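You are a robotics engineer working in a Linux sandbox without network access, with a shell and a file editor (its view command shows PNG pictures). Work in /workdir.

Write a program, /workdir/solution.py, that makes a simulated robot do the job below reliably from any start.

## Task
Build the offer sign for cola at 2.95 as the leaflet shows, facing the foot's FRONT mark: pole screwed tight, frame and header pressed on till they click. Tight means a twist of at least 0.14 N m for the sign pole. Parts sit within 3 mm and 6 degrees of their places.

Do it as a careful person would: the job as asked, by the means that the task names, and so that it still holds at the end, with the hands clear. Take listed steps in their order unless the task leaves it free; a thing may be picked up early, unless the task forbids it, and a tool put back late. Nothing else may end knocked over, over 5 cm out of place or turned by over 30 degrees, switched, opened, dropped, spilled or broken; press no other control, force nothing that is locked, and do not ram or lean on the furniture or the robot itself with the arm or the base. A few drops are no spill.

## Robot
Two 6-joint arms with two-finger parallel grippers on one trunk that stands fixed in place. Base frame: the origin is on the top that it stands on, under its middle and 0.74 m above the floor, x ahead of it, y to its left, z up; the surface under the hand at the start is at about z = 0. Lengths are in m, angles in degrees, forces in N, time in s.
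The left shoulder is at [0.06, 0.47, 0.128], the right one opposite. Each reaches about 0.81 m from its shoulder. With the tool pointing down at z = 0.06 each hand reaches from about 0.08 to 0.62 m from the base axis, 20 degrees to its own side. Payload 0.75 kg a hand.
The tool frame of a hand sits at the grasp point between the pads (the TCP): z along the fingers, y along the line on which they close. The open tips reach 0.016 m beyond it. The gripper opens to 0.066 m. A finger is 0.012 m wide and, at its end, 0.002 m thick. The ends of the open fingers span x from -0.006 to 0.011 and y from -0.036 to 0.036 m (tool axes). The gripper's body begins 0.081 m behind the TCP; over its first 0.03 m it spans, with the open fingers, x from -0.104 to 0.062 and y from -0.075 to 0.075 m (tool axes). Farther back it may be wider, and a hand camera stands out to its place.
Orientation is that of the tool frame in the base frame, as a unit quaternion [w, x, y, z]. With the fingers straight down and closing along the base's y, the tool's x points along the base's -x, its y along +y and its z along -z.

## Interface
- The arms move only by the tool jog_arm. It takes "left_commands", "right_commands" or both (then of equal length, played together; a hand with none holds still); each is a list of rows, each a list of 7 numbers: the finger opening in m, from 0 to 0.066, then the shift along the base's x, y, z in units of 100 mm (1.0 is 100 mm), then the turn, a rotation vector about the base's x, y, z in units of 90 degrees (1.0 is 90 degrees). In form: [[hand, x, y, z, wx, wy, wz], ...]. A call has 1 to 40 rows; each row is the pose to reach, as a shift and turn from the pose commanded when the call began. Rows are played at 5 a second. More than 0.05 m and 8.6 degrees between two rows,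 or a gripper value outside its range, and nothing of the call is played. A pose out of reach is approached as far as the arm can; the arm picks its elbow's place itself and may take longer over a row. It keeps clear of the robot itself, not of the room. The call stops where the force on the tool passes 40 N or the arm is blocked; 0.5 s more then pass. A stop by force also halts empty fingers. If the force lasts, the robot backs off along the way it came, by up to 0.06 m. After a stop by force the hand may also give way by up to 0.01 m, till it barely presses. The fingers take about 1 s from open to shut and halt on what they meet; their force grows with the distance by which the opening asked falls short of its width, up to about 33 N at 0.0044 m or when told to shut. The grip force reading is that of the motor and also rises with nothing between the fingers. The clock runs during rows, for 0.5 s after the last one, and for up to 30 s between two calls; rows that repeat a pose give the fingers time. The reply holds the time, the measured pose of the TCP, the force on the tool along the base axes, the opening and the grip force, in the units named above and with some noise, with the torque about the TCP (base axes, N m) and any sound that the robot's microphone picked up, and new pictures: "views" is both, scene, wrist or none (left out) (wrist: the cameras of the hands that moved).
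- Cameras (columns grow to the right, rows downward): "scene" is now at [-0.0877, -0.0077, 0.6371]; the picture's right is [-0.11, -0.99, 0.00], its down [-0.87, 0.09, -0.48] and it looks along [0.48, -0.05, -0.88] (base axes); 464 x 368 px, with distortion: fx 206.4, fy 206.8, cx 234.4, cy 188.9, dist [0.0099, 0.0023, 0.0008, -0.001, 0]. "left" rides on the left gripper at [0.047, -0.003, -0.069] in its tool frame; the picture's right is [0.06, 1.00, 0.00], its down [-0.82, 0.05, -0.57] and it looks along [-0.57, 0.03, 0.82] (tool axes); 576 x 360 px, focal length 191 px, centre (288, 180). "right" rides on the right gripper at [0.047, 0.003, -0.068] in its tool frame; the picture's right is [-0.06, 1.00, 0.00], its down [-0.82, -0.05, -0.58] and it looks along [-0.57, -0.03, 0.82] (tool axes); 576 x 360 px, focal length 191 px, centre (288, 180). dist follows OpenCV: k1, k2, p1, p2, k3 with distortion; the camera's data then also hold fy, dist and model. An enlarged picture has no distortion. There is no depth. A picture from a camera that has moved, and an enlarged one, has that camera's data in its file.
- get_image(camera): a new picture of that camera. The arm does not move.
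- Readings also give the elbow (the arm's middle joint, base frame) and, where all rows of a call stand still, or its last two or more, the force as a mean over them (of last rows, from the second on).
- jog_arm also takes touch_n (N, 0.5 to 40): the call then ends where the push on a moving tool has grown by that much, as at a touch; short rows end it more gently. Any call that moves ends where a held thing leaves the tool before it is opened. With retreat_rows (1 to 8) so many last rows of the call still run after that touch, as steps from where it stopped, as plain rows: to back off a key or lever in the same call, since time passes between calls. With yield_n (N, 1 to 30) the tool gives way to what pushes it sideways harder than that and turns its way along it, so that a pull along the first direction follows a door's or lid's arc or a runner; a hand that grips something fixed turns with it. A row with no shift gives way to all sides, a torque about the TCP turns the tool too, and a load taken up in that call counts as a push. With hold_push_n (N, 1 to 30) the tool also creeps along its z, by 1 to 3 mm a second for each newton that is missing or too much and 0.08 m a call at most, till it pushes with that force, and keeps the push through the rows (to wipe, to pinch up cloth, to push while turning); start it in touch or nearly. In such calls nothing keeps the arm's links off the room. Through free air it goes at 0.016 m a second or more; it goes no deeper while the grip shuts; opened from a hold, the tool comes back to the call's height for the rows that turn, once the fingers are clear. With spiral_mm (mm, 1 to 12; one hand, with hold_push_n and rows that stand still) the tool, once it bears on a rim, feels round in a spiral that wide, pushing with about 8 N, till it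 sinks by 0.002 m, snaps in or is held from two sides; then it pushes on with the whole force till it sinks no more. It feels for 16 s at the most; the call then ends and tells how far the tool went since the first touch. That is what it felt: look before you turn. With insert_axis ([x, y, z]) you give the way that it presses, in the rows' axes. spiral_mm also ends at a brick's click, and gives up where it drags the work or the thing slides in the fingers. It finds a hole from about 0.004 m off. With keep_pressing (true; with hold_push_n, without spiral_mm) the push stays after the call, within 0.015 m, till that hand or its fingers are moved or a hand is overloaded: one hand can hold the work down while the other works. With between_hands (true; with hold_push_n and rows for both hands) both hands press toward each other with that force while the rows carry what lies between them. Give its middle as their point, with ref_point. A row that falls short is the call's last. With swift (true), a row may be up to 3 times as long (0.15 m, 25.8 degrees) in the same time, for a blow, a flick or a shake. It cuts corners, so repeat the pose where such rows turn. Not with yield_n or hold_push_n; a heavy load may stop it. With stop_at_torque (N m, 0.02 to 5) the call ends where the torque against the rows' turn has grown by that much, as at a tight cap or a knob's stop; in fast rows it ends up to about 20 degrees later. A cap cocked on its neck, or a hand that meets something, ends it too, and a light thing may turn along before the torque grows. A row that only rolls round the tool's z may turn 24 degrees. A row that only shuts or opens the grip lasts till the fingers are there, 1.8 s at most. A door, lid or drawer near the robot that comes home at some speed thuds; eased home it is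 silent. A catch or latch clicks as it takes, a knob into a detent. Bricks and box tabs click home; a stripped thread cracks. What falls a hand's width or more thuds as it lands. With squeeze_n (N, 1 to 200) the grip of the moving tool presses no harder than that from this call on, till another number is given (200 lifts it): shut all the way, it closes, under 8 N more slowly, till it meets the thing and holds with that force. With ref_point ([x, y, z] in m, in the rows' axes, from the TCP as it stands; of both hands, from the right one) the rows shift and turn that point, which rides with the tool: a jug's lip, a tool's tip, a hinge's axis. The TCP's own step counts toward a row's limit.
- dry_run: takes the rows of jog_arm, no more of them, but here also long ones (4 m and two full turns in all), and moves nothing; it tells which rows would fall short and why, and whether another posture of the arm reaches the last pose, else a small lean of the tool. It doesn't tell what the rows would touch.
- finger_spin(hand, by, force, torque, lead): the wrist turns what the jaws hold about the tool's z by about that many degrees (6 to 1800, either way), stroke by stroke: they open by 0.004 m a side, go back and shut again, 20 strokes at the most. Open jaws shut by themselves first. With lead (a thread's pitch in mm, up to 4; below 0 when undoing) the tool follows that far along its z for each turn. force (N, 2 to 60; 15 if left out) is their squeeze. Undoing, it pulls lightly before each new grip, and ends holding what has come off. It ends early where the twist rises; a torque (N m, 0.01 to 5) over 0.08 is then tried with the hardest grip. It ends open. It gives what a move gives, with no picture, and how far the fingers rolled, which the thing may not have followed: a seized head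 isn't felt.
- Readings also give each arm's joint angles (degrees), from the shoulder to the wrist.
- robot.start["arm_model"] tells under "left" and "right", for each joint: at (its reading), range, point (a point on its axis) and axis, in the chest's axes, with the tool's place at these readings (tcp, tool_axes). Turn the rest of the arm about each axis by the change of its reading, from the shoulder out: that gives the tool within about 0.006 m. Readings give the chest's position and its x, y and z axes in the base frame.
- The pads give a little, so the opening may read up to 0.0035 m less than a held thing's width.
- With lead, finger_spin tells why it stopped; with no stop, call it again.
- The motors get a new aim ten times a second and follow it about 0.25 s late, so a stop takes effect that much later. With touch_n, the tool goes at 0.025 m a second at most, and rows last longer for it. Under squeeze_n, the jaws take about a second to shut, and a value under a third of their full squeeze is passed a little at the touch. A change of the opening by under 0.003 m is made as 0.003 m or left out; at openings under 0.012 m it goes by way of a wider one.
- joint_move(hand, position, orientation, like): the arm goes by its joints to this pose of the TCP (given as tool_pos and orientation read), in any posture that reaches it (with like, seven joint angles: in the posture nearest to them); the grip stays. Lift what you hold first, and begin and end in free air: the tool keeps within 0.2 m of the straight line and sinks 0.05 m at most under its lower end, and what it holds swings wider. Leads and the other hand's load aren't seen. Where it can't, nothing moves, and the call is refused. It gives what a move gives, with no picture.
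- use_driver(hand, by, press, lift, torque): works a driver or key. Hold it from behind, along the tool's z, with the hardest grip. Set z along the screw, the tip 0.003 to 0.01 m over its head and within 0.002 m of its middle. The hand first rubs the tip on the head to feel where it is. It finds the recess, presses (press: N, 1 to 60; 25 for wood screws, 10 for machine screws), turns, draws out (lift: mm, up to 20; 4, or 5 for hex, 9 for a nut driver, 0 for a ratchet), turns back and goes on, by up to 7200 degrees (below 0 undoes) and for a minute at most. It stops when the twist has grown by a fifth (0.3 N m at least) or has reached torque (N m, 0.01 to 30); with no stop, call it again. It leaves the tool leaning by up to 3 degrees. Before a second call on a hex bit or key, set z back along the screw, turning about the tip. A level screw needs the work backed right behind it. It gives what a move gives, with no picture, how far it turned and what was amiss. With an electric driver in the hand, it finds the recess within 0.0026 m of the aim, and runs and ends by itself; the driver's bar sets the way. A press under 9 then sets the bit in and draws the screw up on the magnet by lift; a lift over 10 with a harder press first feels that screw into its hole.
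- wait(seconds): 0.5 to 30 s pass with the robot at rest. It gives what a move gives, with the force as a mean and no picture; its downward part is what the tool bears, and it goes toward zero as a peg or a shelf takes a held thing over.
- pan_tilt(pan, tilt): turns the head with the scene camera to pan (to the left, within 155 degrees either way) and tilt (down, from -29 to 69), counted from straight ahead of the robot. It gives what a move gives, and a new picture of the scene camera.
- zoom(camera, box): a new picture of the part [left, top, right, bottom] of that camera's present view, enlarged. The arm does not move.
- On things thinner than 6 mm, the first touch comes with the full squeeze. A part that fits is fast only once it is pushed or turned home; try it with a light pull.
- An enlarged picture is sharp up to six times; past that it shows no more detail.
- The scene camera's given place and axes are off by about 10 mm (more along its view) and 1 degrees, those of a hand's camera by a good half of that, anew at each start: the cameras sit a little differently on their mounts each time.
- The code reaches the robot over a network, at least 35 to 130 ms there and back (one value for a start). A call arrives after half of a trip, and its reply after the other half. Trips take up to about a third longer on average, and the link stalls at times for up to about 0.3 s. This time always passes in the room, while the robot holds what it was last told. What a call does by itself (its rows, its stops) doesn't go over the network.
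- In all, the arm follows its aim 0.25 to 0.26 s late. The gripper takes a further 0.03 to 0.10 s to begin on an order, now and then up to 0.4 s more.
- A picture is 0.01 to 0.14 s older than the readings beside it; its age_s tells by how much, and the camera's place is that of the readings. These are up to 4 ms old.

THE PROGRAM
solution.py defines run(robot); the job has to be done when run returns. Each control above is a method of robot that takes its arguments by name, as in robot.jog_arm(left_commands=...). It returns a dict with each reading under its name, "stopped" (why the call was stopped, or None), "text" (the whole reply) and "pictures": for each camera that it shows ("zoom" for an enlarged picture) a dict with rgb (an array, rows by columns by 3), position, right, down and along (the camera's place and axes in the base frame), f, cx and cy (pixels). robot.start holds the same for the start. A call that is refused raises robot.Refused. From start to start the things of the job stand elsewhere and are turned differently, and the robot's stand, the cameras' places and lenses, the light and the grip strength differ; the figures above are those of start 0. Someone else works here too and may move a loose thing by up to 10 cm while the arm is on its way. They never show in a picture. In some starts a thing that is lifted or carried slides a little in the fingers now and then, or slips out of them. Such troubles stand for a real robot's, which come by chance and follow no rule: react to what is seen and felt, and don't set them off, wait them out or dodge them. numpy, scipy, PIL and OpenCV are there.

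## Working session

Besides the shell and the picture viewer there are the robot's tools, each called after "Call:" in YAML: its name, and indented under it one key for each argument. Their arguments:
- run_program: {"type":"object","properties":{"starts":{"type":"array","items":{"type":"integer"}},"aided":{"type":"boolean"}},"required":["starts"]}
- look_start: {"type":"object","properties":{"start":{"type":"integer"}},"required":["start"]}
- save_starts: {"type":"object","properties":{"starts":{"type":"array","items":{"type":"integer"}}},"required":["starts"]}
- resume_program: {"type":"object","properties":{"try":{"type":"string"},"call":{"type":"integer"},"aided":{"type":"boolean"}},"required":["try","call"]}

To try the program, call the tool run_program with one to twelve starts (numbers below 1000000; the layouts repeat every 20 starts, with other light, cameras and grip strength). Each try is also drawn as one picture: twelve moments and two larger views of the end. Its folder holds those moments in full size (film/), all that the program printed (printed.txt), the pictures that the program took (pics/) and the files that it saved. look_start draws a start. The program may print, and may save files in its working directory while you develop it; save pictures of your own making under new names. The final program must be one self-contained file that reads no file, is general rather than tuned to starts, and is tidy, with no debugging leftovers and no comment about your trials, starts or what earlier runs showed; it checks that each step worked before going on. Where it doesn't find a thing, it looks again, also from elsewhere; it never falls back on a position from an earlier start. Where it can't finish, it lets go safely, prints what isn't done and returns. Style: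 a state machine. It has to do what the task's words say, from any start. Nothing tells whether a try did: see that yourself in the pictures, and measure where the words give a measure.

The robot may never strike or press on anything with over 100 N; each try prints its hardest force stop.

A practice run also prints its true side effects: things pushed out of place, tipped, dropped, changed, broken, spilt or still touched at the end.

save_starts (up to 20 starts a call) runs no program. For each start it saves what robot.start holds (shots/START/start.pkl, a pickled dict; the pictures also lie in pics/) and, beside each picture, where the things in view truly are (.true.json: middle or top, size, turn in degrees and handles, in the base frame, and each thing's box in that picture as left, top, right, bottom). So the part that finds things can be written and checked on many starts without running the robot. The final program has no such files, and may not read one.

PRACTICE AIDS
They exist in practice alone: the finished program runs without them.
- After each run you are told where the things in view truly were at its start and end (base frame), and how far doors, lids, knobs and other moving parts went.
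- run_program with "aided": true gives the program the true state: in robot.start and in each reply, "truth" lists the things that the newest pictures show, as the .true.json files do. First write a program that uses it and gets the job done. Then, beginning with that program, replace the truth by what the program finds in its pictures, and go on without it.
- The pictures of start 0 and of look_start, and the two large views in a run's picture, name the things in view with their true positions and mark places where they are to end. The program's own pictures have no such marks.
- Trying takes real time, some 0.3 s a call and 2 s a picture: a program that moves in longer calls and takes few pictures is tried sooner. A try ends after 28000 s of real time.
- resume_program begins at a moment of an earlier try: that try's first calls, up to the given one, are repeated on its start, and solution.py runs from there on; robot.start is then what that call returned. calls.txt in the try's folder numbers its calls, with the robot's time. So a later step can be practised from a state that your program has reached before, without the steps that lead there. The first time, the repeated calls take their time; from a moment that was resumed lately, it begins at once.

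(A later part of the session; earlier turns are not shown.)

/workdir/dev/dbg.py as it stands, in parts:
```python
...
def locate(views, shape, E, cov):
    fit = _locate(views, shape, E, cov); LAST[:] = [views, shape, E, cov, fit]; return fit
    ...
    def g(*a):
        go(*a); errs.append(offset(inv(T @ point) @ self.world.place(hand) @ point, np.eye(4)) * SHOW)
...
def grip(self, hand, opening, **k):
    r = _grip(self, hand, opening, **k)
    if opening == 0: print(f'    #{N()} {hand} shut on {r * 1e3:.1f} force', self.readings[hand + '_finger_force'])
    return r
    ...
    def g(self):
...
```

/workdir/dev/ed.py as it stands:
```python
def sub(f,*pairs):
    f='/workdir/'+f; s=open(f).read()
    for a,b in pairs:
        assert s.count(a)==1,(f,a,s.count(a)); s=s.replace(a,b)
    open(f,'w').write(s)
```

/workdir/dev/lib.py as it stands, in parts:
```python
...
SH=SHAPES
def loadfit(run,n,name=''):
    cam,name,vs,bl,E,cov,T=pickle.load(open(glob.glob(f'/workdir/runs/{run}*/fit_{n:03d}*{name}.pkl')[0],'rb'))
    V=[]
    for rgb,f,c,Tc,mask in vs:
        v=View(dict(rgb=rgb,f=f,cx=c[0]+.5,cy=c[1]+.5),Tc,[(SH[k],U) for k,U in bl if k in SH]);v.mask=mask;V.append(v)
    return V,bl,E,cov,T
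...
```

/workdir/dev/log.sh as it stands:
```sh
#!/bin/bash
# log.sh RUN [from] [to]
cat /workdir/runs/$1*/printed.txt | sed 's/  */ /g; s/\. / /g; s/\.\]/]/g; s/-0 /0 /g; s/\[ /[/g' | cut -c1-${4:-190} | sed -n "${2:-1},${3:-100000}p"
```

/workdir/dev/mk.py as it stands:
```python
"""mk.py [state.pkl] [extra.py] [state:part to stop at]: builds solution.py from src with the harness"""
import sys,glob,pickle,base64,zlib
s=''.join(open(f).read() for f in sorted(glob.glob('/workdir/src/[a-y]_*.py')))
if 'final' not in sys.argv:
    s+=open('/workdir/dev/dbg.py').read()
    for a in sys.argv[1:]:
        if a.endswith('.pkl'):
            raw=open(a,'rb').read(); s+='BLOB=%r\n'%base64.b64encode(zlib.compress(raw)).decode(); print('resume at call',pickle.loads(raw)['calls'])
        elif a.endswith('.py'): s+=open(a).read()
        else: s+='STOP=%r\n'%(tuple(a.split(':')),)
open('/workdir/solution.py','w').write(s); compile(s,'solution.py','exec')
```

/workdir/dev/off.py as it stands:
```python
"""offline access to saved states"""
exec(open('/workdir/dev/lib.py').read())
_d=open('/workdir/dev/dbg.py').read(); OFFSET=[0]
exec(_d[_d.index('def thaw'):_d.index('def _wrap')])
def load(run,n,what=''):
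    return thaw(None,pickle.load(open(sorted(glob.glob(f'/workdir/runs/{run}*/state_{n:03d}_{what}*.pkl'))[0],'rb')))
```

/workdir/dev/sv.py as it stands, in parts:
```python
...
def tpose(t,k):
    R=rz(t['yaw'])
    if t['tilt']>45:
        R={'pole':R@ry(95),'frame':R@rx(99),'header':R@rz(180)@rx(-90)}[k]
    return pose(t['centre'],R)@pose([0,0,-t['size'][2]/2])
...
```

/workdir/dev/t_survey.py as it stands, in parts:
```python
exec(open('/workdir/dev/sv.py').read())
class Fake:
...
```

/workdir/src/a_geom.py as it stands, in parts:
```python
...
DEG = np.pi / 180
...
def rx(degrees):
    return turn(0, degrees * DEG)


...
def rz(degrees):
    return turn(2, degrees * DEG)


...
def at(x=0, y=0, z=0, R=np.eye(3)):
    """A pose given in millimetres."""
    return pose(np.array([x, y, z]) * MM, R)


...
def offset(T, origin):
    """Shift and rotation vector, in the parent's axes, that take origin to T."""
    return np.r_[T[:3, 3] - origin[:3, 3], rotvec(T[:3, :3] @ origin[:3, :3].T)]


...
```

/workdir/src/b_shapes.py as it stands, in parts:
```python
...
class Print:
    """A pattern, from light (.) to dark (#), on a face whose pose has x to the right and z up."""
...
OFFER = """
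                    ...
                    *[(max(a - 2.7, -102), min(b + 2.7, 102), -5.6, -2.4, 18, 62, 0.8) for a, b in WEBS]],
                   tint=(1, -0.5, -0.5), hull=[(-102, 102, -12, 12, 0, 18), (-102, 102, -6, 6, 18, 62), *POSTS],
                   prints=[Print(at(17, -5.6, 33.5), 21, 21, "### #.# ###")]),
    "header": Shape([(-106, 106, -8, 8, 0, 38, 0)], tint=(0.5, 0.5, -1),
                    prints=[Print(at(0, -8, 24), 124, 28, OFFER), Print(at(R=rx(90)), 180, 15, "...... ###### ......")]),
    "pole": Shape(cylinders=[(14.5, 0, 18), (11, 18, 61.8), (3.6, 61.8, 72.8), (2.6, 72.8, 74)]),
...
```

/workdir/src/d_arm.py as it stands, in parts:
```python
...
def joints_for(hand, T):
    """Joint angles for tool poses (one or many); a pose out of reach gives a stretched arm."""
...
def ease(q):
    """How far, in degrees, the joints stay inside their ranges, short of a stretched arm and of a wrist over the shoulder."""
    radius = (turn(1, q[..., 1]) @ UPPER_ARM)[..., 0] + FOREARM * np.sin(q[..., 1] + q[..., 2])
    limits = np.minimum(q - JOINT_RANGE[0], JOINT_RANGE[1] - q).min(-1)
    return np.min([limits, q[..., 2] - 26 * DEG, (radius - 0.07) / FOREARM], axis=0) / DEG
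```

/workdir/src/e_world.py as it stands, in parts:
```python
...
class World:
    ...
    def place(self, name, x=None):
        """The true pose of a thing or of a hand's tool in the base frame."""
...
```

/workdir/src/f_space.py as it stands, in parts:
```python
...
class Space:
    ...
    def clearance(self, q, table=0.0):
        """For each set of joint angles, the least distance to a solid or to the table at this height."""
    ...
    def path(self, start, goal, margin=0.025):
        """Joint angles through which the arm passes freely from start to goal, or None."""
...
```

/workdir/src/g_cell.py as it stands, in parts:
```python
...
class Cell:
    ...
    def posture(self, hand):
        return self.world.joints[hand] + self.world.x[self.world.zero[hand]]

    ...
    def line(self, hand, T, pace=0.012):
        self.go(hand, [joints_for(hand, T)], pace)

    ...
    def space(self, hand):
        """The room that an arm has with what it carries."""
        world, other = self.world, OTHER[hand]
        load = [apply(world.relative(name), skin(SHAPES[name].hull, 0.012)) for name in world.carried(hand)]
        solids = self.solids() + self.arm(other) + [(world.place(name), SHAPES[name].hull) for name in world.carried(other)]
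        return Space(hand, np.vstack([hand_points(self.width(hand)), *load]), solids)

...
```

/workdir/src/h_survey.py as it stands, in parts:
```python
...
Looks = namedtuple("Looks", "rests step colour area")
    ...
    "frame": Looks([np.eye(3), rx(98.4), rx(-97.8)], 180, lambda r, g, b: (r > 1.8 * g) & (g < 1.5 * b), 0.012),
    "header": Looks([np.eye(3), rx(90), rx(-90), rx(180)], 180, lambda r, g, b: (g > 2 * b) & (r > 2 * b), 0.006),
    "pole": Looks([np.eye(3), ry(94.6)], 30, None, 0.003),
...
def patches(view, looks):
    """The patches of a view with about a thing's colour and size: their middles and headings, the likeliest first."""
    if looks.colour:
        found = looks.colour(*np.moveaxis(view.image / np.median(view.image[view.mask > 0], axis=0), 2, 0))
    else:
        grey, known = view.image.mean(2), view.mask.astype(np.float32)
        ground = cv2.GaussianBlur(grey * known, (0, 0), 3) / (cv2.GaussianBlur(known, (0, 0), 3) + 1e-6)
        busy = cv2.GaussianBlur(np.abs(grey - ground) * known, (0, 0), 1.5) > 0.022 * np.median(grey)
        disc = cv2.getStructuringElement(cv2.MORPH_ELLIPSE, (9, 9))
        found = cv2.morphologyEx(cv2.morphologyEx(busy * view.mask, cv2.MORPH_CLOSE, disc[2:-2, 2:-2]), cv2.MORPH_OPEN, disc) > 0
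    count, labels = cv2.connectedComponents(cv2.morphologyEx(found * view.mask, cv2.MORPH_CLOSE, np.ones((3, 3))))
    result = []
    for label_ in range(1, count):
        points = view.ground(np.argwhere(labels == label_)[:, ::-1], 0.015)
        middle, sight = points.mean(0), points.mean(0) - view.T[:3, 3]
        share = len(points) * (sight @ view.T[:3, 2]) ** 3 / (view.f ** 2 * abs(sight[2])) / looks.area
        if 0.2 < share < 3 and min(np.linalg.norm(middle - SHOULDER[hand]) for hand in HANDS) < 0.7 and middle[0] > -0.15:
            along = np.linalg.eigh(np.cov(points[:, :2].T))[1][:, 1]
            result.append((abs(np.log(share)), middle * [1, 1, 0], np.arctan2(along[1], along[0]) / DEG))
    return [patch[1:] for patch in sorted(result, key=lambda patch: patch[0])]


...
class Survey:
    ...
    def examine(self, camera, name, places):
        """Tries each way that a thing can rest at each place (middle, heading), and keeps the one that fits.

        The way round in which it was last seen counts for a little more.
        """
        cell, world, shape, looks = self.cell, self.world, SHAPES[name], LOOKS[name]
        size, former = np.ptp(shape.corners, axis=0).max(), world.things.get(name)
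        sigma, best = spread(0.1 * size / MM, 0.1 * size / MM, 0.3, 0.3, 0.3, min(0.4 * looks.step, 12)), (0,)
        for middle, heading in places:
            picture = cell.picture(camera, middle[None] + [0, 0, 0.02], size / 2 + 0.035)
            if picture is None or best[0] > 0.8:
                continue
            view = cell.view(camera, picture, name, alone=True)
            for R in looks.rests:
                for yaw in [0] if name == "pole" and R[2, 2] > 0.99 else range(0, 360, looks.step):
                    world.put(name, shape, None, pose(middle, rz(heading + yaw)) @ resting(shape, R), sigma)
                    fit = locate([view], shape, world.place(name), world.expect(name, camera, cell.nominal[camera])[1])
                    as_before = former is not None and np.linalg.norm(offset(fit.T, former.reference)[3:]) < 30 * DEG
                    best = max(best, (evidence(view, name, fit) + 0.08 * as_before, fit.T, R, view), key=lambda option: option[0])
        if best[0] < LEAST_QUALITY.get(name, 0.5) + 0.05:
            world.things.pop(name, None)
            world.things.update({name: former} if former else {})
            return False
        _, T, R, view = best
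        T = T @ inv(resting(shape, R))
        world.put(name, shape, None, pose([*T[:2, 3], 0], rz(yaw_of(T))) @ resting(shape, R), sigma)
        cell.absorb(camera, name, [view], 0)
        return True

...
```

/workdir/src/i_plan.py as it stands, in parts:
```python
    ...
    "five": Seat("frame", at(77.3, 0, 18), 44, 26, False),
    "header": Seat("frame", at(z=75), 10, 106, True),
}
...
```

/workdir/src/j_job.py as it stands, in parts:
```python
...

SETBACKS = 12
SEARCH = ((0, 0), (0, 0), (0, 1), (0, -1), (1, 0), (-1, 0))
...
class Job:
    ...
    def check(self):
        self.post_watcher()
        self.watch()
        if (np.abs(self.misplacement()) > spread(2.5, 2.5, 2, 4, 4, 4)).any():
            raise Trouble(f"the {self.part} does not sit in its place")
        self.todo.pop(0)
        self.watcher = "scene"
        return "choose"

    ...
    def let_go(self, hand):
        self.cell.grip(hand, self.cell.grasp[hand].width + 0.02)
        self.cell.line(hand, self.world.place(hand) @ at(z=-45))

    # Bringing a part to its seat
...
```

View /workdir/pics/m.png

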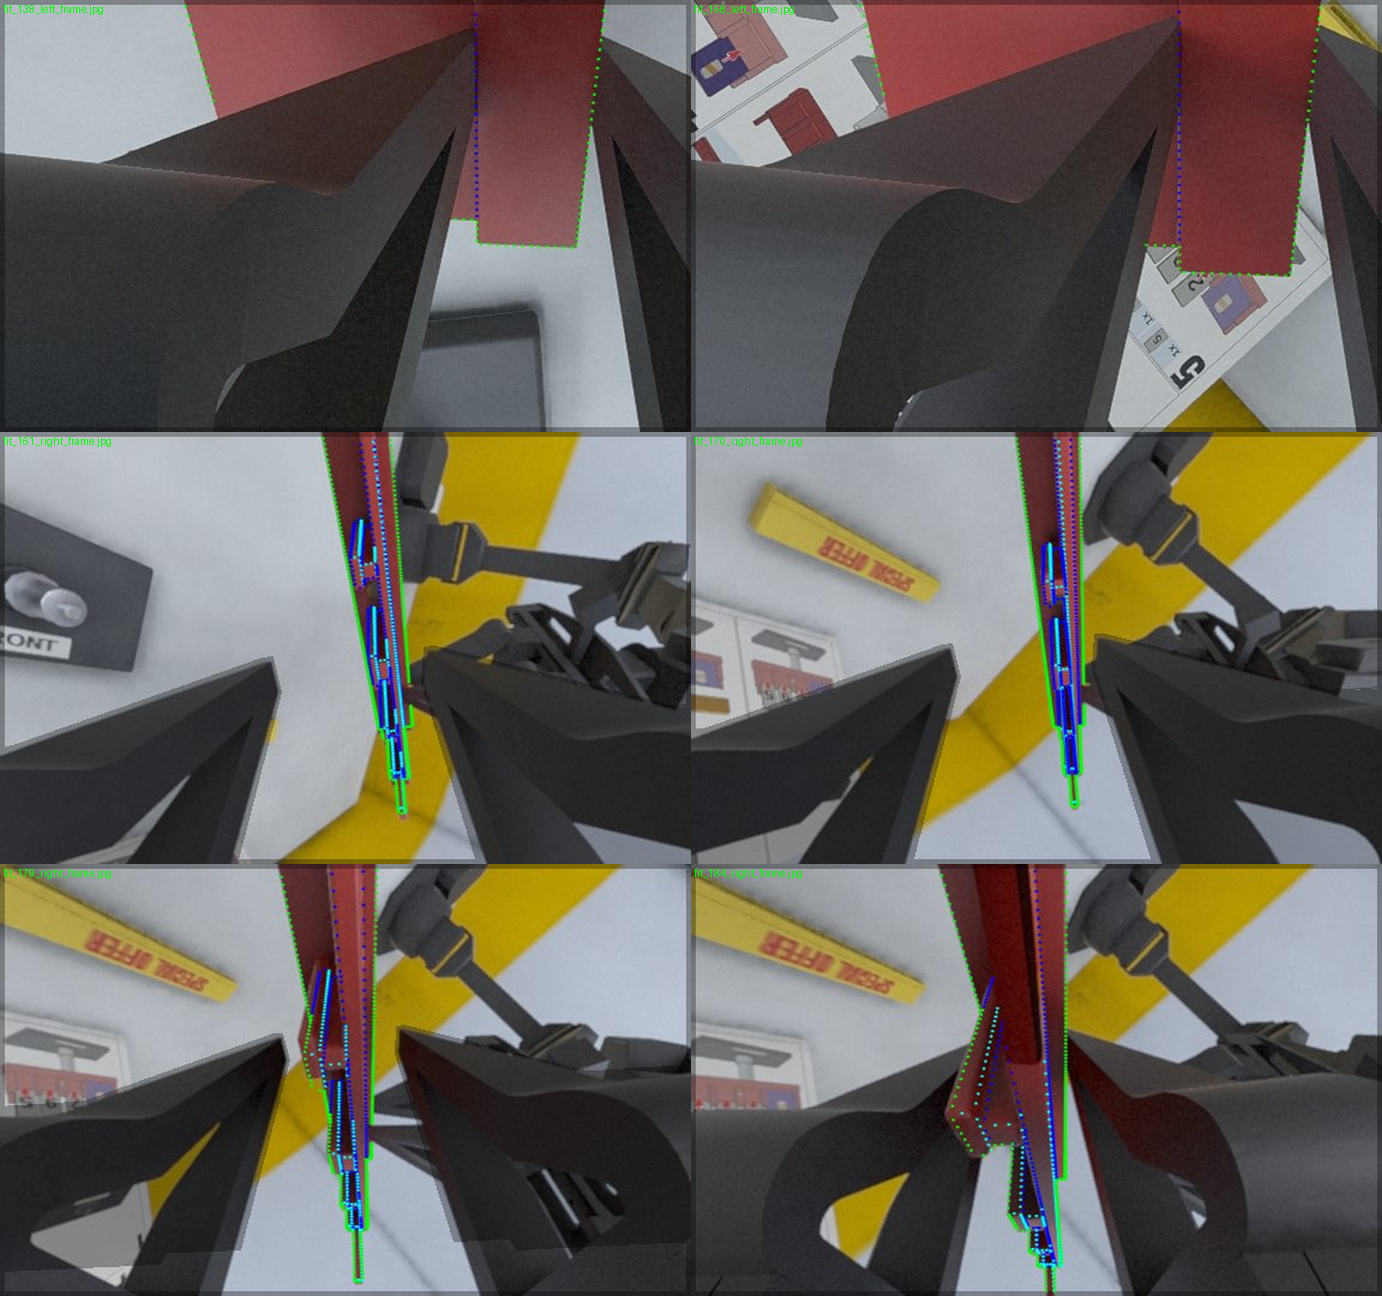

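```bash
cd /workdir; export OMP_NUM_THREADS=1 OPENBLAS_NUM_THREADS=1; cat dev/bench.py; cat > dev/t_tint.py <<'E'
exec(open('/workdir/dev/lib.py').read())
import re
for run in ('023_start0','023_start13'):
    fs=sorted(glob.glob(f'/workdir/runs/{run}/fit_*_frame.pkl'))
    fs=fs[:22]+fs[22::9]
    for f in fs:
        n=int(re.search(r'fit_(\d+)',f).group(1)); V,bl,E,cov,T=loadfit(run,n,'frame'); out=[]
        for tint in ((1,-.5,-.5),(1,-1.25,.25),(.8,-1,.2),(1,-1,0)):
            SH['frame'].tint=tint; fit=locate(V,SH['frame'],E,cov); out.append('%.2f %4.1f'%(fit.quality,np.linalg.norm(offset(fit.T,T)[:3])*1e3))
        print(run,n,' | '.join(out))
E
python3 dev/t_tint.py
```

```text
"""regression of the fitter on saved fits"""
exec(open('/workdir/dev/off.py').read())
import re,os
from scipy.spatial import ConvexHull
def state_before(run,n):
    fs=sorted(glob.glob(f'/workdir/runs/{run}*/state_*.pkl')); f=[f for f in fs if int(re.search(r'state_(\d+)',f)[1])<=n][-1]
    return thaw(None,pickle.load(open(f,'rb')))
def state_after(run,n):
    fs=sorted(glob.glob(f'/workdir/runs/{run}*/state_*.pkl')); f=[f for f in fs if int(re.search(r'state_(\d+)',f)[1])>=n][0]
    return thaw(None,pickle.load(open(f,'rb')))
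def case(run,n,held=None):
    V,bl,E,cov,T=loadfit(run,n); cam,name=pickle.load(open(glob.glob(f'/workdir/runs/{run}*/fit_{n:03d}.pkl')[0],'rb'))[:2]
    tool=None
    if cam in HANDS:
        j=state_after(run,n); w=j.world; C=j.cell.nominal[cam]@moved(np.eye(4),w.x[w.mount[cam]]); tool=V[0].T@inv(C)
        if held:
            for v in V:
                v.mask[4:-4,4:-4]=1; v.blockers=list(v.blockers)+[(Convex((s+[0,held/2+.001,0])*[1,side,1]),tool) for s in FINGER_SHADOWS for side in (-1,1)]
    return V,name,E,cov,T,tool
023_start0 12 0.89  0.0 | 0.89  0.0 | 0.88  0.0 | 0.89  0.0
023_start0 128 0.92  0.0 | 0.91  0.0 | 0.90  0.0 | 0.91  0.0
023_start0 130 0.94  0.0 | 0.93  0.0 | 0.90  0.1 | 0.93  0.0
023_start0 134 0.97  0.0 | 0.96  0.0 | 0.94  0.0 | 0.96  0.0
023_start0 138 0.45  0.3 | 0.45  0.2 | 0.43  0.2 | 0.45  0.2
023_start0 144 0.95  0.0 | 0.95  0.0 | 0.93  0.0 | 0.95  0.0
023_start0 147 0.93  0.0 | 0.93  0.1 | 0.91  0.1 | 0.93  0.0
023_start0 149 0.94  0.0 | 0.93  0.0 | 0.92  0.0 | 0.94  0.0
023_start0 152 0.97  0.0 | 0.97  0.0 | 0.95  0.0 | 0.97  0.0
023_start0 156 0.45  0.1 | 0.46  0.2 | 0.44  0.2 | 0.45  0.2
023_start0 158 0.36  0.3 | 0.36  0.1 | 0.35  0.1 | 0.36  0.2
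023_start0 161 0.46  0.5 | 0.73  3.2 | 0.70  3.1 | 0.66  3.0
023_start0 167 0.51  0.1 | 0.64  0.4 | 0.62  0.4 | 0.62  0.3
023_start0 170 0.56  0.1 | 0.80  0.2 | 0.76  0.1 | 0.67  0.3
023_start0 172 0.59  0.1 | 0.80  0.1 | 0.76  0.1 | 0.68  0.0
023_start0 177 0.56  0.0 | 0.67  0.1 | 0.64  0.1 | 0.60  0.1
023_start0 179 0.55  0.0 | 0.67  0.1 | 0.63  0.1 | 0.58  0.0
023_start0 184 0.57  0.0 | 0.58  0.4 | 0.55  0.4 | 0.56  0.1
023_start0 190 0.58  0.0 | 0.62  0.1 | 0.58  0.1 | 0.61  0.0
023_start0 192 0.67  0.0 | 0.81  0.1 | 0.79  0.1 | 0.75  0.1
023_start0 198 0.60  0.0 | 0.64  0.1 | 0.60  0.1 | 0.64  0.0
023_start0 200 0.67  0.0 | 0.75  0.1 | 0.73  0.1 | 0.73  0.0
023_start0 206 0.60  0.0 | 0.64  0.1 | 0.60  0.1 | 0.63  0.0
023_start0 236 0.74  0.0 | 0.77  0.0 | 0.75  0.0 | 0.77  0.0
023_start0 301 0.73  0.0 | 0.76  0.0 | 0.73  0.0 | 0.75  0.0
023_start0 333 0.81  0.0 | 0.88  0.0 | 0.86  0.0 | 0.87  0.0
023_start0 379 0.73  0.0 | 0.75  0.0 | 0.71  0.0 | 0.75  0.0
023_start0 428 0.74  0.0 | 0.82  0.1 | 0.81  0.0 | 0.81  0.0
023_start0 493 0.00  0.0 | 0.00  0.0 | 0.00  0.0 | 0.00  0.0
023_start0 517 0.78  0.0 | 0.80  0.0 | 0.78  0.0 | 0.80  0.0
023_start0 555 0.00  0.0 | 0.00  0.0 | 0.00  0.0 | 0.00  0.0
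023_start0 585 0.88  0.0 | 0.87  0.0 | 0.84  0.0 | 0.89  0.0
023_start13 13 0.93  0.0 | 0.93  0.0 | 0.91  0.0 | 0.93  0.0
023_start13 154 0.88  0.0 | 0.88  0.1 | 0.85  0.1 | 0.88  0.1
023_start13 156 0.81  0.0 | 0.80  0.1 | 0.75  0.0 | 0.80  0.0
023_start13 159 0.81  0.0 | 0.80  0.0 | 0.76  0.0 | 0.80  0.0
023_start13 163 0.71  0.0 | 0.73  0.0 | 0.68  0.0 | 0.73  0.0
023_start13 168 0.75  0.0 | 0.76  0.0 | 0.72  0.0 | 0.76  0.0
023_start13 170 0.62  0.2 | 0.80  0.6 | 0.77  0.6 | 0.77  0.6
023_start13 178 0.72  0.0 | 0.74  0.1 | 0.68  0.1 | 0.73  0.0
023_start13 180 0.51  0.0 | 0.85  0.5 | 0.83  0.5 | 0.83  0.5
023_start13 184 0.73  0.0 | 0.74  0.1 | 0.69  0.1 | 0.74  0.1
023_start13 186 0.53  0.0 | 0.86  0.4 | 0.83  0.4 | 0.84  0.3
023_start13 190 0.72  0.0 | 0.74  0.0 | 0.69  0.0 | 0.73  0.0
023_start13 192 0.57  0.0 | 0.86  0.3 | 0.83  0.3 | 0.84  0.3
023_start13 195 0.72  0.0 | 0.74  0.1 | 0.68  0.1 | 0.73  0.0
023_start13 197 0.72  0.0 | 0.83  0.3 | 0.80  0.3 | 0.80  0.2
023_start13 204 0.69  0.0 | 0.64  0.1 | 0.63  0.1 | 0.67  0.1
023_start13 206 0.75  0.0 | 0.87  0.1 | 0.85  0.1 | 0.86  0.1
023_start13 224 0.84  0.0 | 0.82  0.1 | 0.80  0.1 | 0.83  0.0
023_start13 226 0.48  0.0 | 0.69  1.0 | 0.65  1.0 | 0.62  0.7
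023_start13 235 0.87  0.0 | 0.89  0.0 | 0.86  0.0 | 0.88  0.0
023_start13 237 0.54  0.0 | 0.68  0.5 | 0.64  0.5 | 0.66  0.2
023_start13 241 0.92  0.0 | 0.93  0.0 | 0.90  0.0 | 0.92  0.0
023_start13 243 0.54  0.0 | 0.69  0.3 | 0.65  0.3 | 0.67  0.1
023_start13 285 0.86  0.0 | 0.84  0.0 | 0.81  0.0 | 0.84  0.0
023_start13 313 0.62  0.0 | 0.72  0.1 | 0.68  0.1 | 0.68  0.0
023_start13 359 0.76  0.0 | 0.77  0.0 | 0.74  0.0 | 0.77  0.0
023_start13 386 0.60  0.0 | 0.70  0.2 | 0.66  0.2 | 0.68  0.2
023_start13 430 0.82  0.0 | 0.81  0.0 | 0.78  0.0 | 0.81  0.0
023_start13 477 0.56  0.0 | 0.65  0.0 | 0.63  0.0 | 0.63  0.0
023_start13 505 0.00  0.0 | 0.00  0.0 | 0.00  0.0 | 0.00  0.0
023_start13 531 0.58  0.0 | 0.60  0.0 | 0.58  0.0 | 0.59  0.0
```

```bash
cd /workdir; export OMP_NUM_THREADS=1 OPENBLAS_NUM_THREADS=1; python3 - <<'E'
exec(open('/workdir/dev/off.py').read())
j=load('023_start0',237,'pick'); c=j.cell; w=j.world; _,hand,g,_=j.step
c.readings[hand+'_width']=g.opening
T=w.place('cola')@g.T@at(z=-90); sp=c.space(hand); a,b=c.posture(hand),joints_for(hand,T)
print(hand,a/DEG,b/DEG,sp.clearance([a,b])*1e3, ease(a),ease(b))
print(w.place(hand)[:3,3],T[:3,3],w.place('left')[:3,3])
for i in range(5): t=time.time(); r=sp.path(a,b); print(None if r is None else len(r),time.time()-t)
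for z in (10,25,50,100): print(z,sp.clearance(joints_for(hand,at(z=z)@w.place(hand)))*1e3)
E
```

```text
right [ 61.535  12.031  93.399   2.803  66.577 -20.584] [ 36.266   4.982  97.379  -4.351  91.91  -17.077] [ 4.741 60.   ] 55.96946639567583 31.0895089367646
[ 0.261 -0.08   0.131] [ 0.335 -0.287  0.164] [0.343 0.47  0.258]
None 0.37953639030456543
None 0.48494744300842285
None 0.506018877029419
None 0.4690685272216797
None 0.3726484775543213
10 [4.797]
25 [4.878]
50 [22.02]
100 [60.]
```

```bash
cd /workdir; du -sh runs/023_start0 runs; df -h /workdir | tail -1; dev/log.sh 023_start0 30 80; dev/log.sh 023_start13 | awk '/== screw/,/== pick frame/'; cat dev/ed.py; cat dev/t_plan.py
```

```text
545M	runs/023_start0
1.6G	runs
/dev/vda        252G  3.6G   78G   5% /
== mount pole #40 t=68.4 cpu=29 left pad [0.7 0 46.6] z [0.9 0 -0.5] x [-0.5 0 -0.9] open 42
 #45 left sees foot: q 0.98 off [-8.1 0.5 -0.5 -0.2 -2.2 0.1] chi 3 
 #45 left sees pole: q 0.70 off [-0.1 0 0 0 0.1 0 ] chi 0 
 #47 right sees foot: q 0.89 off [-3.2 -4.7 -1.5 1.3 0.7 -3 ] chi 1 
 #47 right sees pole: q 0.71 off [0 0.6 -0.2 -0.2 -0.1 0 ] chi 2 
 #47 MISPLACED [-11.9 6.3 29.2 -4 2.7 0.7] in hand [3.2 -0.4 -0.4 0.2 1.4 -0.5]
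 #51 arrive left: [-9.6 -1.7 -17.2] [-0.1 1.2 0.7] [-0.3 -0.7 -0.3] [0.7 1 0.8 -0.1 0 -0.1]
 #53 arrive left: [-0.7 -0.6 0 ] [-0.5 -0.3 1.1 -0.2 0.1 -0.1]
 #55 left sees foot: q 0.97 off [0.2 0 0.4 -0.1 -0.1 0 ] chi 0 
 #55 left sees pole: q 0.74 off [0 -0.1 0 -0.1 0.1 0 ] chi 0 
 #57 right sees foot: q 0.91 off [0.1 -0.1 0.2 0 0 0 ] chi 2 
 #57 right sees pole: q 0.72 off [-0.1 0.4 0 0.1 -0.1 -0.1] chi 1 
 #57 MISPLACED [-0.6 0.1 14.7 -0.4 -0.1 -0.1] in hand [3.2 -0.4 -0.4 0.2 1.3 -0.6]
 there? True [-0.6 0.1 0.7 -0.4 -0.1 -0.1]
 #58 push -8: off [-1 2.4 -0.3 0.3 0.1 0.4] F [-1.5, 1.8, 12.0]
 #60 left sees foot: q 0.99 off [-0.4 1.3 -0.1 0 0 -0.1] chi 1 
 #60 left sees pole: q 0.72 off [-0.1 -0.4 0.1 -0.1 0.1 0 ] chi 0 
 #62 right sees foot: q 0.91 off [-0.1 0.2 0 0 0 0 ] chi 0 
 #62 right sees pole: q 0.69 off [0 0.1 -0.1 0.1 0 0 ] chi 0 
 #62 MISPLACED [-0.3 -0.3 -0.1 -0.3 0.1 0.5] in hand [2.9 -0.5 -0.1 0.2 1.3 -0.7]
 #64 push -4: off [-0.9 2.3 -0.3 0.2 0.2 0.1] F [-3.0, 7.3, 8.9]
== screw pole #67 t=112.8 cpu=33 
 #71 right sees foot: q 0.98 off [1.7 -5.7 -2.7 -0.4 -0.6 -0.8] chi 3 
 #73 right sees foot: q 0.95 off [-0.1 -0.1 0.1 0.1 0 0 ] chi 0 
 #77 arrive right: [-1.7 1.7 -1.5] [-1.2 1.3 0.6] [-0.8 1.3 -0.4] [-1.1 -0.6 -1.3 0 -0.1 0.1]
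 #78 right shut on 27.5 force 18.4
 #80 rolled 300 torque [0.1, -0.23, 0.03] width 0.0275
 #84 right sees foot: q 0.94 off [-0.2 -0.6 0.3 0 0 0.1] chi 0 
 #86 arrive right: [0.9 1.5 0.5] [0.4 -0.7 0.6 0.3 -0.2 0.2]
 #87 right shut on 27.5 force 18.7
 #89 rolled 300 torque [0.05, -0.23, 0.02] width 0.0275
 #93 right sees foot: q 0.94 off [-0.5 -0.7 0 0 0 0.1] chi 0 
 #96 arrive right: [1.1 -0.4 -0.7] [-1.3 -0.1 0.5] [-0.1 0.3 -0.1 -0.3 0.1 0.2]
 #97 right shut on 27.5 force 17.0
 #99 rolled 301 torque [0.21, -0.15, 0.03] width 0.0278
 #103 right sees foot: q 0.95 off [0 -0.2 0 -0.1 0 0 ] chi 0 
 #104 arrive right: [0.3 -0.1 0.1 0 0.3 0.1]
 #105 right shut on 27.5 force 18.9
 #107 jog_arm t=202.9 stopped=stopped in row 4 (right hand): the torque grew by the amount asked; the commanded pose is now the measured one | 
 #107 rolled 179 torque [-0.05, -0.02, -0.24] width 0.0278
 #111 right sees foot: q 0.95 off [0.2 -0.1 0.3 0.1 0 -0.1] chi 0 
 #114 arrive right: [2.7 -2.3 -3 ] [0.5 -1 -1.7] [0.7 0.1 -0.1 0.2 -0.1 -0.2]
 #115 right shut on 27.2 force 32.5
 #116 jog_arm t=218.1 stopped=stopped in row 5 (right hand): the torque grew by the amount asked; the commanded pose is now the measured one | 
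 #116 rolled 3 torque [-0.01, 0.08, 0.0] width 0.0272
== check pole #118 t=221.5 cpu=34 
 #122 right sees foot: q 0.97 off [-0.1 0.3 -0.7 0.1 0 -0.1] chi 0 
 #122 right sees pole: q 0.60 off [-0.1 -0.3 -0.3 0 0.2 0 ] chi 2 
 #124 left sees foot: q 0.80 off [3 -1.1 1.5 -0.1 -0.6 0.1] chi 1 
 #124 left sees pole: q 0.76 off [-1.1 1 0.7 0.1 0 0.2] chi 5 
 #124 MISPLACED [0 0 0 0 0 -0] [0 0 0 0 0 -0]
== screw pole #96 t=118.8 cpu=34 
 #100 left sees foot: q 0.98 off [2.1 1.8 0.3 0.1 -0.3 0.4] chi 1 
 #102 left sees foot: q 0.96 off [-1.4 -0.8 -0.4 -0.1 0.1 -0.3] chi 4 
 #104 arrive left: [-0.2 -0.6 -1.4] [-0.5 -0.5 0.1 0.3 -0.6 -0.1]
 #105 left shut on 28.2 force 18.0
 #107 rolled 300 torque [-0.09, 0.01, 0.06] width 0.0275
 #111 left sees foot: q 0.97 off [-0.3 0.5 0.7 -0.1 0 -0.3] chi 0 
 #112 arrive left: [-0.9 0.3 -0.2 0.2 -0.5 -0.2]
 #113 left shut on 27.5 force 17.5
 #115 rolled 300 torque [0.09, 0.01, 0.07] width 0.0277
 #119 left sees foot: q 0.97 off [-0.8 2.3 0.1 0 0 -0.6] chi 1 
 #120 arrive left: [-0.1 0.1 0.4 0.2 -0.6 0 ]
 #121 left shut on 27.5 force 17.7
 #123 rolled 300 torque [-0.2, 0.06, 0.05] width 0.0275
 #127 left sees foot: q 0.95 off [-1.6 2.8 -0.2 0 0 -0.9] chi 2 
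 #129 arrive left: [-1.3 0.4 0.9] [0.3 -0.1 -1.2 0.3 -0.1 0 ]
 #130 left shut on 27.5 force 17.3
 #132 jog_arm t=196.0 stopped=stopped in row 5 (left hand): the torque grew by the amount asked; the commanded pose is now the measured one | 
 #132 rolled 191 torque [-0.05, 0.03, -0.23] width 0.0278
 #136 left sees foot: q 0.98 off [-0.2 1.2 -0.2 -0.1 0 -0.3] chi 0 
 #140 arrive left: [2.7 -3.1 -1.4] [-1.7 2.3 -1 ] [-2.4 1.3 -0.8] [-2 1.6 -0.3 -0.4 -0.4 -0.1]
 #141 left shut on 28.0 force 30.1
 #142 jog_arm t=215.1 stopped=stopped in row 9 (left hand): the torque grew by the amount asked; the commanded pose is now the measured one | 
 #142 rolled 10 torque [-0.13, -0.05, 0.02] width 0.0274
== check pole #144 t=218.5 cpu=35 
 #148 left sees foot: q 0.95 off [0.5 0.3 0.2 0 0 0.1] chi 0 
 #148 left sees pole: q 0.63 off [-0.2 0.2 0 0.2 -0.1 0 ] chi 2 
 #150 right sees foot: q 0.91 off [5.2 -2.1 0.2 0 -0.6 -1.3] chi 3 
 #150 right sees pole: q 0.68 off [-0.1 0 0.1 -0.1 0 0 ] chi 0 
 #150 MISPLACED [0 0 0.1 0.1 0.1 0 ] [0 0 0.1 0.1 0.1 0 ]
== pick frame #151 t=228.9 cpu=37 left pad [0 0 14] z [0 0 -1] x [-1 0 0] open 44
def sub(f,*pairs):
    f='/workdir/'+f; s=open(f).read()
    for a,b in pairs:
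        assert s.count(a)==1,(f,a,s.count(a)); s=s.replace(a,b)
    open(f,'w').write(s)
exec(open('/workdir/dev/t_survey.py').read().replace("if __name__=='__main__':","if 0:"))
def desc(g):
    p=apply(g.T,[.002,0,.008])*1e3; z=g.T[:3,2]; return f"{p[0]:.0f},{p[1]:.0f},{p[2]:.0f}/{np.arccos(-z[2])/DEG:.0f}"
def be(c,hand,T,path=True):
    q=joints_for(hand,T); ok=not path or c.space(hand).path(c.posture(hand),q) is not None
    c.world.joints[hand]=q-c.world.x[c.world.zero[hand]]; return '' if ok else ' NOPATH'
for i in map(int,sys.argv[1:]):
    c=restored(i); w=c.world; print('==',i,end=' ')
    for name,seat in SEATS.items():
        t0=time.time(); out=[]
        try:
            while True:
                P=Planner(c,name); s=P.next_step(); o=OTHER[s.hand]
                if s.state!='hand_over': out.append(be(c,o,PARKED[o]))
                c.readings[s.hand+'_width']=s.grasp.opening
                if s.state=='mount':
                    c.readings[s.hand+'_width']=s.grasp.width; c.readings[o+'_width']=.066
                    T=w.place(seat.parent)@s.T@s.grasp.T
                    out.append('M q3=%.0f e%.0f'%(joints_for(s.hand,T)[2]/DEG,ease(joints_for(s.hand,T)))+be(c,s.hand,at(z=seat.entry+40)@T))
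                    L=lookout(c,o,apply(w.place(seat.parent)@s.T,seat.entry*MM*Z))
                    out.append('NOLOOK' if L is None else 'L%.0f'%(np.arccos(abs(L[:3,2]@T[:3,1]))/DEG)+be(c,o,L))
                    be(c,s.hand,T@at(z=-45),False); c.readings[s.hand+'_width']=s.grasp.width+.02; break
                out.append(f'{s.state} {s.hand[0]} {desc(s.grasp)}')
                if s.state=='hand_over': out.append(be(c,s.hand,PARKED[s.hand])+be(c,o,s.T@inv(w.relative(name))))
                G=w.place(name)@s.grasp.T; out.append(be(c,s.hand,G@at(z=-90)))
                be(c,s.hand,at(z=50)@G if s.state=='pick' else G,False); c.readings[s.hand+'_width']=s.grasp.width
                if s.state=='hand_over': be(c,o,w.place(o)@at(z=-45),False); c.readings[o+'_width']=c.grasp[o].width+.02
                c.grasp[s.hand]=s.grasp; w.put(name,SHAPES[name],s.hand,inv(s.grasp.T),spread(1,1,1,1,1,1))
        except Trouble as e: out.append('FAILED')
        w.put(name,SHAPES[name],seat.parent,seat.T,spread(1,1,1,1,1,1))
        print(name,' '.join(filter(None,out)).replace('hand_over','HO').replace('pick ',''),end='; ' if name!='header' else '\n',flush=True)
```

```bash
cd /workdir; export OMP_NUM_THREADS=1 OPENBLAS_NUM_THREADS=1; cp -r src dev/src_v3; python3 - <<'E'
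exec(open('dev/ed.py').read())
sub('src/b_shapes.py',('tint=(1, -0.5, -0.5), hull','tint=(1, -1.25, 0.25), hull'),
 ('''prints=[Print(at(0, -8, 24), 124, 28, OFFER), Print(at(R=rx(90)), 180, 15, "...... ###### ......")]),''',
  '''prints=[Print(at(0, -8, 24), 124, 28, OFFER), Print(at(0, 8, 24, rz(180)), 124, 28, OFFER),
                            Print(at(R=rx(90)), 180, 15, "...... ###### ......")]),'''))
sub('src/h_survey.py',('Looks([np.eye(3), rx(90), rx(-90), rx(180)], 180','Looks([np.eye(3), rx(90), rx(180)], 180'),
 ('np.arctan2(along[1], along[0]) / DEG))','np.arctan2(along[1], along[0]) / DEG % 180 - 180))'),
 ('[0] if name == "pole" and R[2, 2] > 0.99 else','[0] if name in ("pole", "header") and abs(R[2, 2]) > 0.99 else'))
sub('src/i_plan.py',('at(z=75), 10, 106','at(z=77), 8, 106'))
sub('src/j_job.py',('''        self.cell.grip(hand, self.cell.grasp[hand].width + 0.02)
        self.cell.line(hand, self.world.place(hand) @ at(z=-45))
''','''        """Opens the fingers and draws them back till they are clear."""
        cell = self.cell
        cell.grip(hand, cell.grasp[hand].width + 0.02)
        near, far = (self.world.place(hand) @ at(z=-back) for back in (45, 72))
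        tight = cell.space(hand).clearance(joints_for(hand, near))[0] < 0.01
        cell.line(hand, far if tight and ease(joints_for(hand, far)) > 0 else near)
'''),
('SETBACKS = 12','SETBACKS = 8'),
('''        self.todo.pop(0)
        self.watcher = "scene"
''','''        self.todo.pop(0)
        self.watcher, self.setbacks = "scene", []
'''))
sub('dev/sv.py',("'header':R@rz(180)@rx(-90)","'header':R@rx(90)"))
E
(python3 dev/t_survey.py 0 1 2 3 4 5 6 7 8 9 > /tmp/a.txt & python3 dev/t_survey.py 10 11 12 13 14 15 16 17 18 19 > /tmp/b.txt; wait); cat /tmp/a.txt /tmp/b.txt | grep -E "header|frame|FAIL|=="
```

```text
== start 0
   frame [15. -0. -0.  0.  1. -1.] best 0.88 q 0.88 next 0.57 n 6 2.9s
   header [17. -1. -0.  0.  0. -1.] best 1.09 q 0.79 next 0.71 n 4 1.1s
== start 1
   frame [ 2. -9.  0.  0. -0.  0.] best 1.06 q 0.91 next 0.63 n 6 3.2s
   header [ 2. -8. -0. -0. -0.  0.] best 1.08 q 0.90 next 0.66 n 4 1.2s
== start 2
   frame [ 3. 11.  0. -0. -0. -0.] best 1.07 q 0.94 next 0.66 n 6 3.2s
   header [ 3. 11. -0. -0. -0. -0.] best 1.12 q 0.95 next 0.68 n 4 1.3s
== start 3
   frame [12. -4.  0.  0. -0.  1.] best 1.09 q 0.94 next 0.67 n 6 3.4s
   header [14. -3. -0. -0.  0. -0.] best 0.83 q 0.65 next 0.58 n 4 1.3s
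== start 4
   frame [-2. -0.  0. -0. -0.  0.] best 1.11 q 0.96 next 0.68 n 6 3.3s
   header [-2.  2. -0.  0. -0.  1.] best 1.11 q 0.94 next 0.68 n 4 1.3s
== start 5
   frame [-5. -9.  1.  0. -0. -0.] best 1.08 q 0.94 next 0.63 n 6 3.3s
   header [-5. -8. -0.  0. -0. -0.] best 1.12 q 0.94 next 0.70 n 4 1.4s
== start 6
   frame [-1.  7.  1.  0. -0. -0.] best 1.12 q 0.95 next 0.75 n 6 3.3s
   header [ 3.  6. -0.  0.  0. -0.] best 1.09 q 0.75 next 0.67 n 4 1.3s
== start 7
   frame [-2. -6.  0.  0. -0.  0.] best 1.11 q 0.95 next 0.68 n 6 3.3s
   header [-2. -5. -0. -0.  0. -0.] best 0.87 q 0.69 next 0.66 n 4 1.2s
== start 8
   frame [  5. -12.   0.  -0.  -0.  -0.] best 1.11 q 0.96 next 0.70 n 6 3.4s
   header [  8. -13.  -0.   0.   0.  -0.] best 1.10 q 0.77 next 0.69 n 4 1.3s
== start 9
   frame [ 1.  1.  1.  0. -0. -0.] best 1.12 q 0.96 next 0.68 n 6 3.4s
   header [ 1.  0. -0. -0. -0. -1.] best 0.94 q 0.85 next 0.56 n 4 1.3s
== start 10
   frame [-0.  4. -0.  0.  1.  1.] best 0.90 q 0.90 next 0.77 n 6 2.8s
   header [-2.  8. -0. -0. -0.  1.] best 1.12 q 0.95 next 0.71 n 4 1.1s
== start 11
   frame [-1.  1. -0.  0. -1.  0.] best 0.87 q 0.87 next 0.51 n 6 3.0s
   header [-1.  1. -0.  0. -0.  0.] best 1.13 q 0.95 next 0.70 n 4 1.2s
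== start 12
   frame [ -5. -11.  -0.   0.  -1.   0.] best 0.95 q 0.95 next 0.60 n 6 3.3s
   header [ -5. -11.  -0.  -0.  -0.  -0.] best 1.13 q 0.95 next 0.71 n 4 1.4s
== start 13
   frame [-6.  0.  0.  0. -0. -0.] best 1.06 q 0.91 next 0.62 n 6 3.4s
   header [-7. -2. -0. -0. -0. -0.] best 1.07 q 0.93 next 0.63 n 4 1.4s
== start 14
   frame [-4.  1. -0.  0.  1. -0.] best 0.91 q 0.91 next 0.80 n 6 3.6s
   header [-4.  3. -0. -0. -0. -0.] best 1.12 q 0.94 next 0.70 n 4 1.4s
== start 15
   frame [-1. -5.  0. -0. -0.  0.] best 1.03 q 0.91 next 0.64 n 6 3.3s
   header [ 1. -3. -0. -0.  0. -0.] best 1.02 q 0.73 next 0.68 n 4 1.2s
== start 16
   frame [ 0. 15. -0.  0.  1.  1.] best 0.83 q 0.83 next 0.66 n 6 3.2s
   header [ 3. 16. -0.  0.  0.  1.] best 1.02 q 0.70 next 0.62 n 4 1.3s
== start 17
   frame [ 8. -6.  0.  0. -0. -1.] best 1.05 q 0.92 next 0.63 n 6 3.4s
   header [ 6. -7. -0.  0. -0. -0.] best 1.13 q 0.95 next 0.71 n 4 1.2s
== start 18
   frame [10.  4.  0. -0. -0. -0.] best 1.08 q 0.93 next 0.66 n 6 3.3s
   header [ 9.  3. -0. -0. -0. -1.] best 1.11 q 0.94 next 0.68 n 4 1.2s
== start 19
   frame [ 5. -9. -0.  0.  1.  1.] best 0.82 q 0.82 next 0.64 n 6 3.2s
   header [10. -7. -0.  0.  0. -0.] best 1.10 q 0.77 next 0.68 n 4 1.3s
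```

```bash
cd /workdir; export OMP_NUM_THREADS=1 OPENBLAS_NUM_THREADS=1; (python3 dev/t_plan.py 0 3 6 7 8 > /tmp/a.txt & python3 dev/t_plan.py 15 16 17 19 9 > /tmp/b.txt; wait); cat /tmp/a.txt /tmp/b.txt; python3 dev/mk.py
```

```text
== 0 pole l 0,0,44/60 M q3=97 e28 L40; frame l 65,14,9/90 HO r 0,0,14/10 M q3=95 e53 L36; cola r 0,0,60/0 M q3=93 e14 L45; two r 0,0,60/15 M q3=94 e16 L40; nine r 0,0,60/0 M q3=65 e9 L28; five r 9,0,59/15 M q3=69 e11 L28; header l 65,3,19/90 HO r 0,0,27/15 M q3=89 e15 L40
== 3 pole l 0,0,44/45 M q3=75 e30 L34; frame l -80,0,14/45 HO r 0,0,14/10 M q3=102 e26 L50; cola r 0,0,60/15 M q3=85 e23 L34; two r 0,0,60/15 M q3=97 e28 L44; nine r 0,0,60/0 M q3=94 e24 L50; five r 0,0,60/0 M q3=102 e27 L50; header l -65,3,19/90 HO r 0,0,27/15 M q3=94 e27 L39
== 6 pole l 0,0,9/90 HO r 0,0,44/0 M q3=109 e17 L48; frame l -80,0,14/45 HO r 0,0,14/10 M q3=109 e55 L24; cola r 0,0,60/0 M q3=91 e43 L20; two r 0,0,60/0 M q3=97 e44 L24; nine r 0,0,60/0 M q3=101 e45 L24; five r 0,0,60/0 M q3=103 e45 L24; header l 65,4,19/90 HO r 0,0,27/0 M q3=93 e39 L24
== 7 pole r 0,0,44/45 M q3=120 e14 L24; frame l -80,0,14/45 HO r 0,0,14/10 M q3=64 e32 L20; cola r 0,0,60/0 M q3=85 e16 L20; two r 0,0,60/15 M q3=86 e18 L24; nine r 0,0,60/15 M q3=74 e15 L24; five r 0,0,60/15 M q3=61 e13 L24; header l 65,3,19/90 HO r 0,0,27/15 M q3=81 e17 L24
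== 8 pole r 0,0,44/60 M q3=129 e37 L43; frame l -80,0,14/45 HO r 0,0,14/10 M q3=100 e56 L20; cola r 0,0,60/0 M q3=86 e41 L20; two r 0,0,60/0 M q3=90 e42 L20; nine r 0,0,60/0 M q3=92 e43 L20; five r 0,0,60/0 M q3=92 e43 L20; header l -65,4,19/90 HO r 0,0,27/30 M q3=93 e41 L20
== 15 pole l 0,0,44/75 M q3=114 e30 L28; frame l 0,0,14/0 M q3=80 e31 L39; cola r 0,0,60/15 M q3=90 e57 L35; two r 0,0,60/15 M q3=74 e47 L28; nine r 0,0,60/30 M q3=79 e42 L22; five r 0,0,60/0 HO l 9,0,14/90 HO r 0,0,60/30 M q3=67 e40 L20; header l 65,3,19/90 HO r 0,0,27/30 M q3=87 e44 L22
== 16 pole l 0,0,44/0 M q3=95 e48 L35; frame l -65,14,9/90 HO r 0,0,14/10 M q3=49 e23 L24; cola r -26,0,59/15 HO l 26,0,59/45 M q3=101 e55 L21; two l -9,0,59/45 HO r 9,0,14/90 HO l 0,0,60/0 M q3=83 e40 L21; nine l 0,0,60/30 M q3=78 e26 L26; five l 0,0,60/30 M q3=84 e29 L26; header l 65,3,19/90 HO r -60,0,11/180 HO l 0,0,27/15 M q3=86 e43 L26
== 17 pole r 0,0,44/60 M q3=119 e36 L36; frame l -80,0,14/45 HO r 0,0,14/10 M q3=102 e51 L20; cola r 0,0,60/0 M q3=101 e45 L20; two r 0,0,60/0 M q3=97 e44 L20; nine r 0,0,60/0 M q3=93 e43 L20; five r 0,0,60/0 M q3=88 e42 L20; header l -60,0,27/30 HO r 0,0,27/30 M q3=84 e24 L20
== 19 pole l 0,0,44/60 M q3=97 e37 L48; frame l 65,14,9/90 HO r 0,0,14/10 M q3=72 e39 L21; cola r 0,0,60/15 M q3=80 e49 L25; two r 0,0,60/30 M q3=82 e49 L21; nine r 0,0,60/30 M q3=74 e44 L21; five r 0,0,60/30 M q3=63 e37 L21; header l 65,3,19/90 HO r 0,0,27/30 M q3=78 e50 L21
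== 9 pole l 0,0,9/90 HO r 0,0,44/30 M q3=96 e30 L22; frame l 58,0,52/45 HO r 0,0,14/10 M q3=51 e25 L20; cola r 0,0,60/30 M q3=61 e35 L20; two r 0,0,60/30 M q3=67 e40 L20; nine r 0,0,60/30 M q3=70 e42 L20; five r 0,0,60/15 M q3=66 e38 L22; header l 0,0,27/15 M q3=86 e32 L20
```

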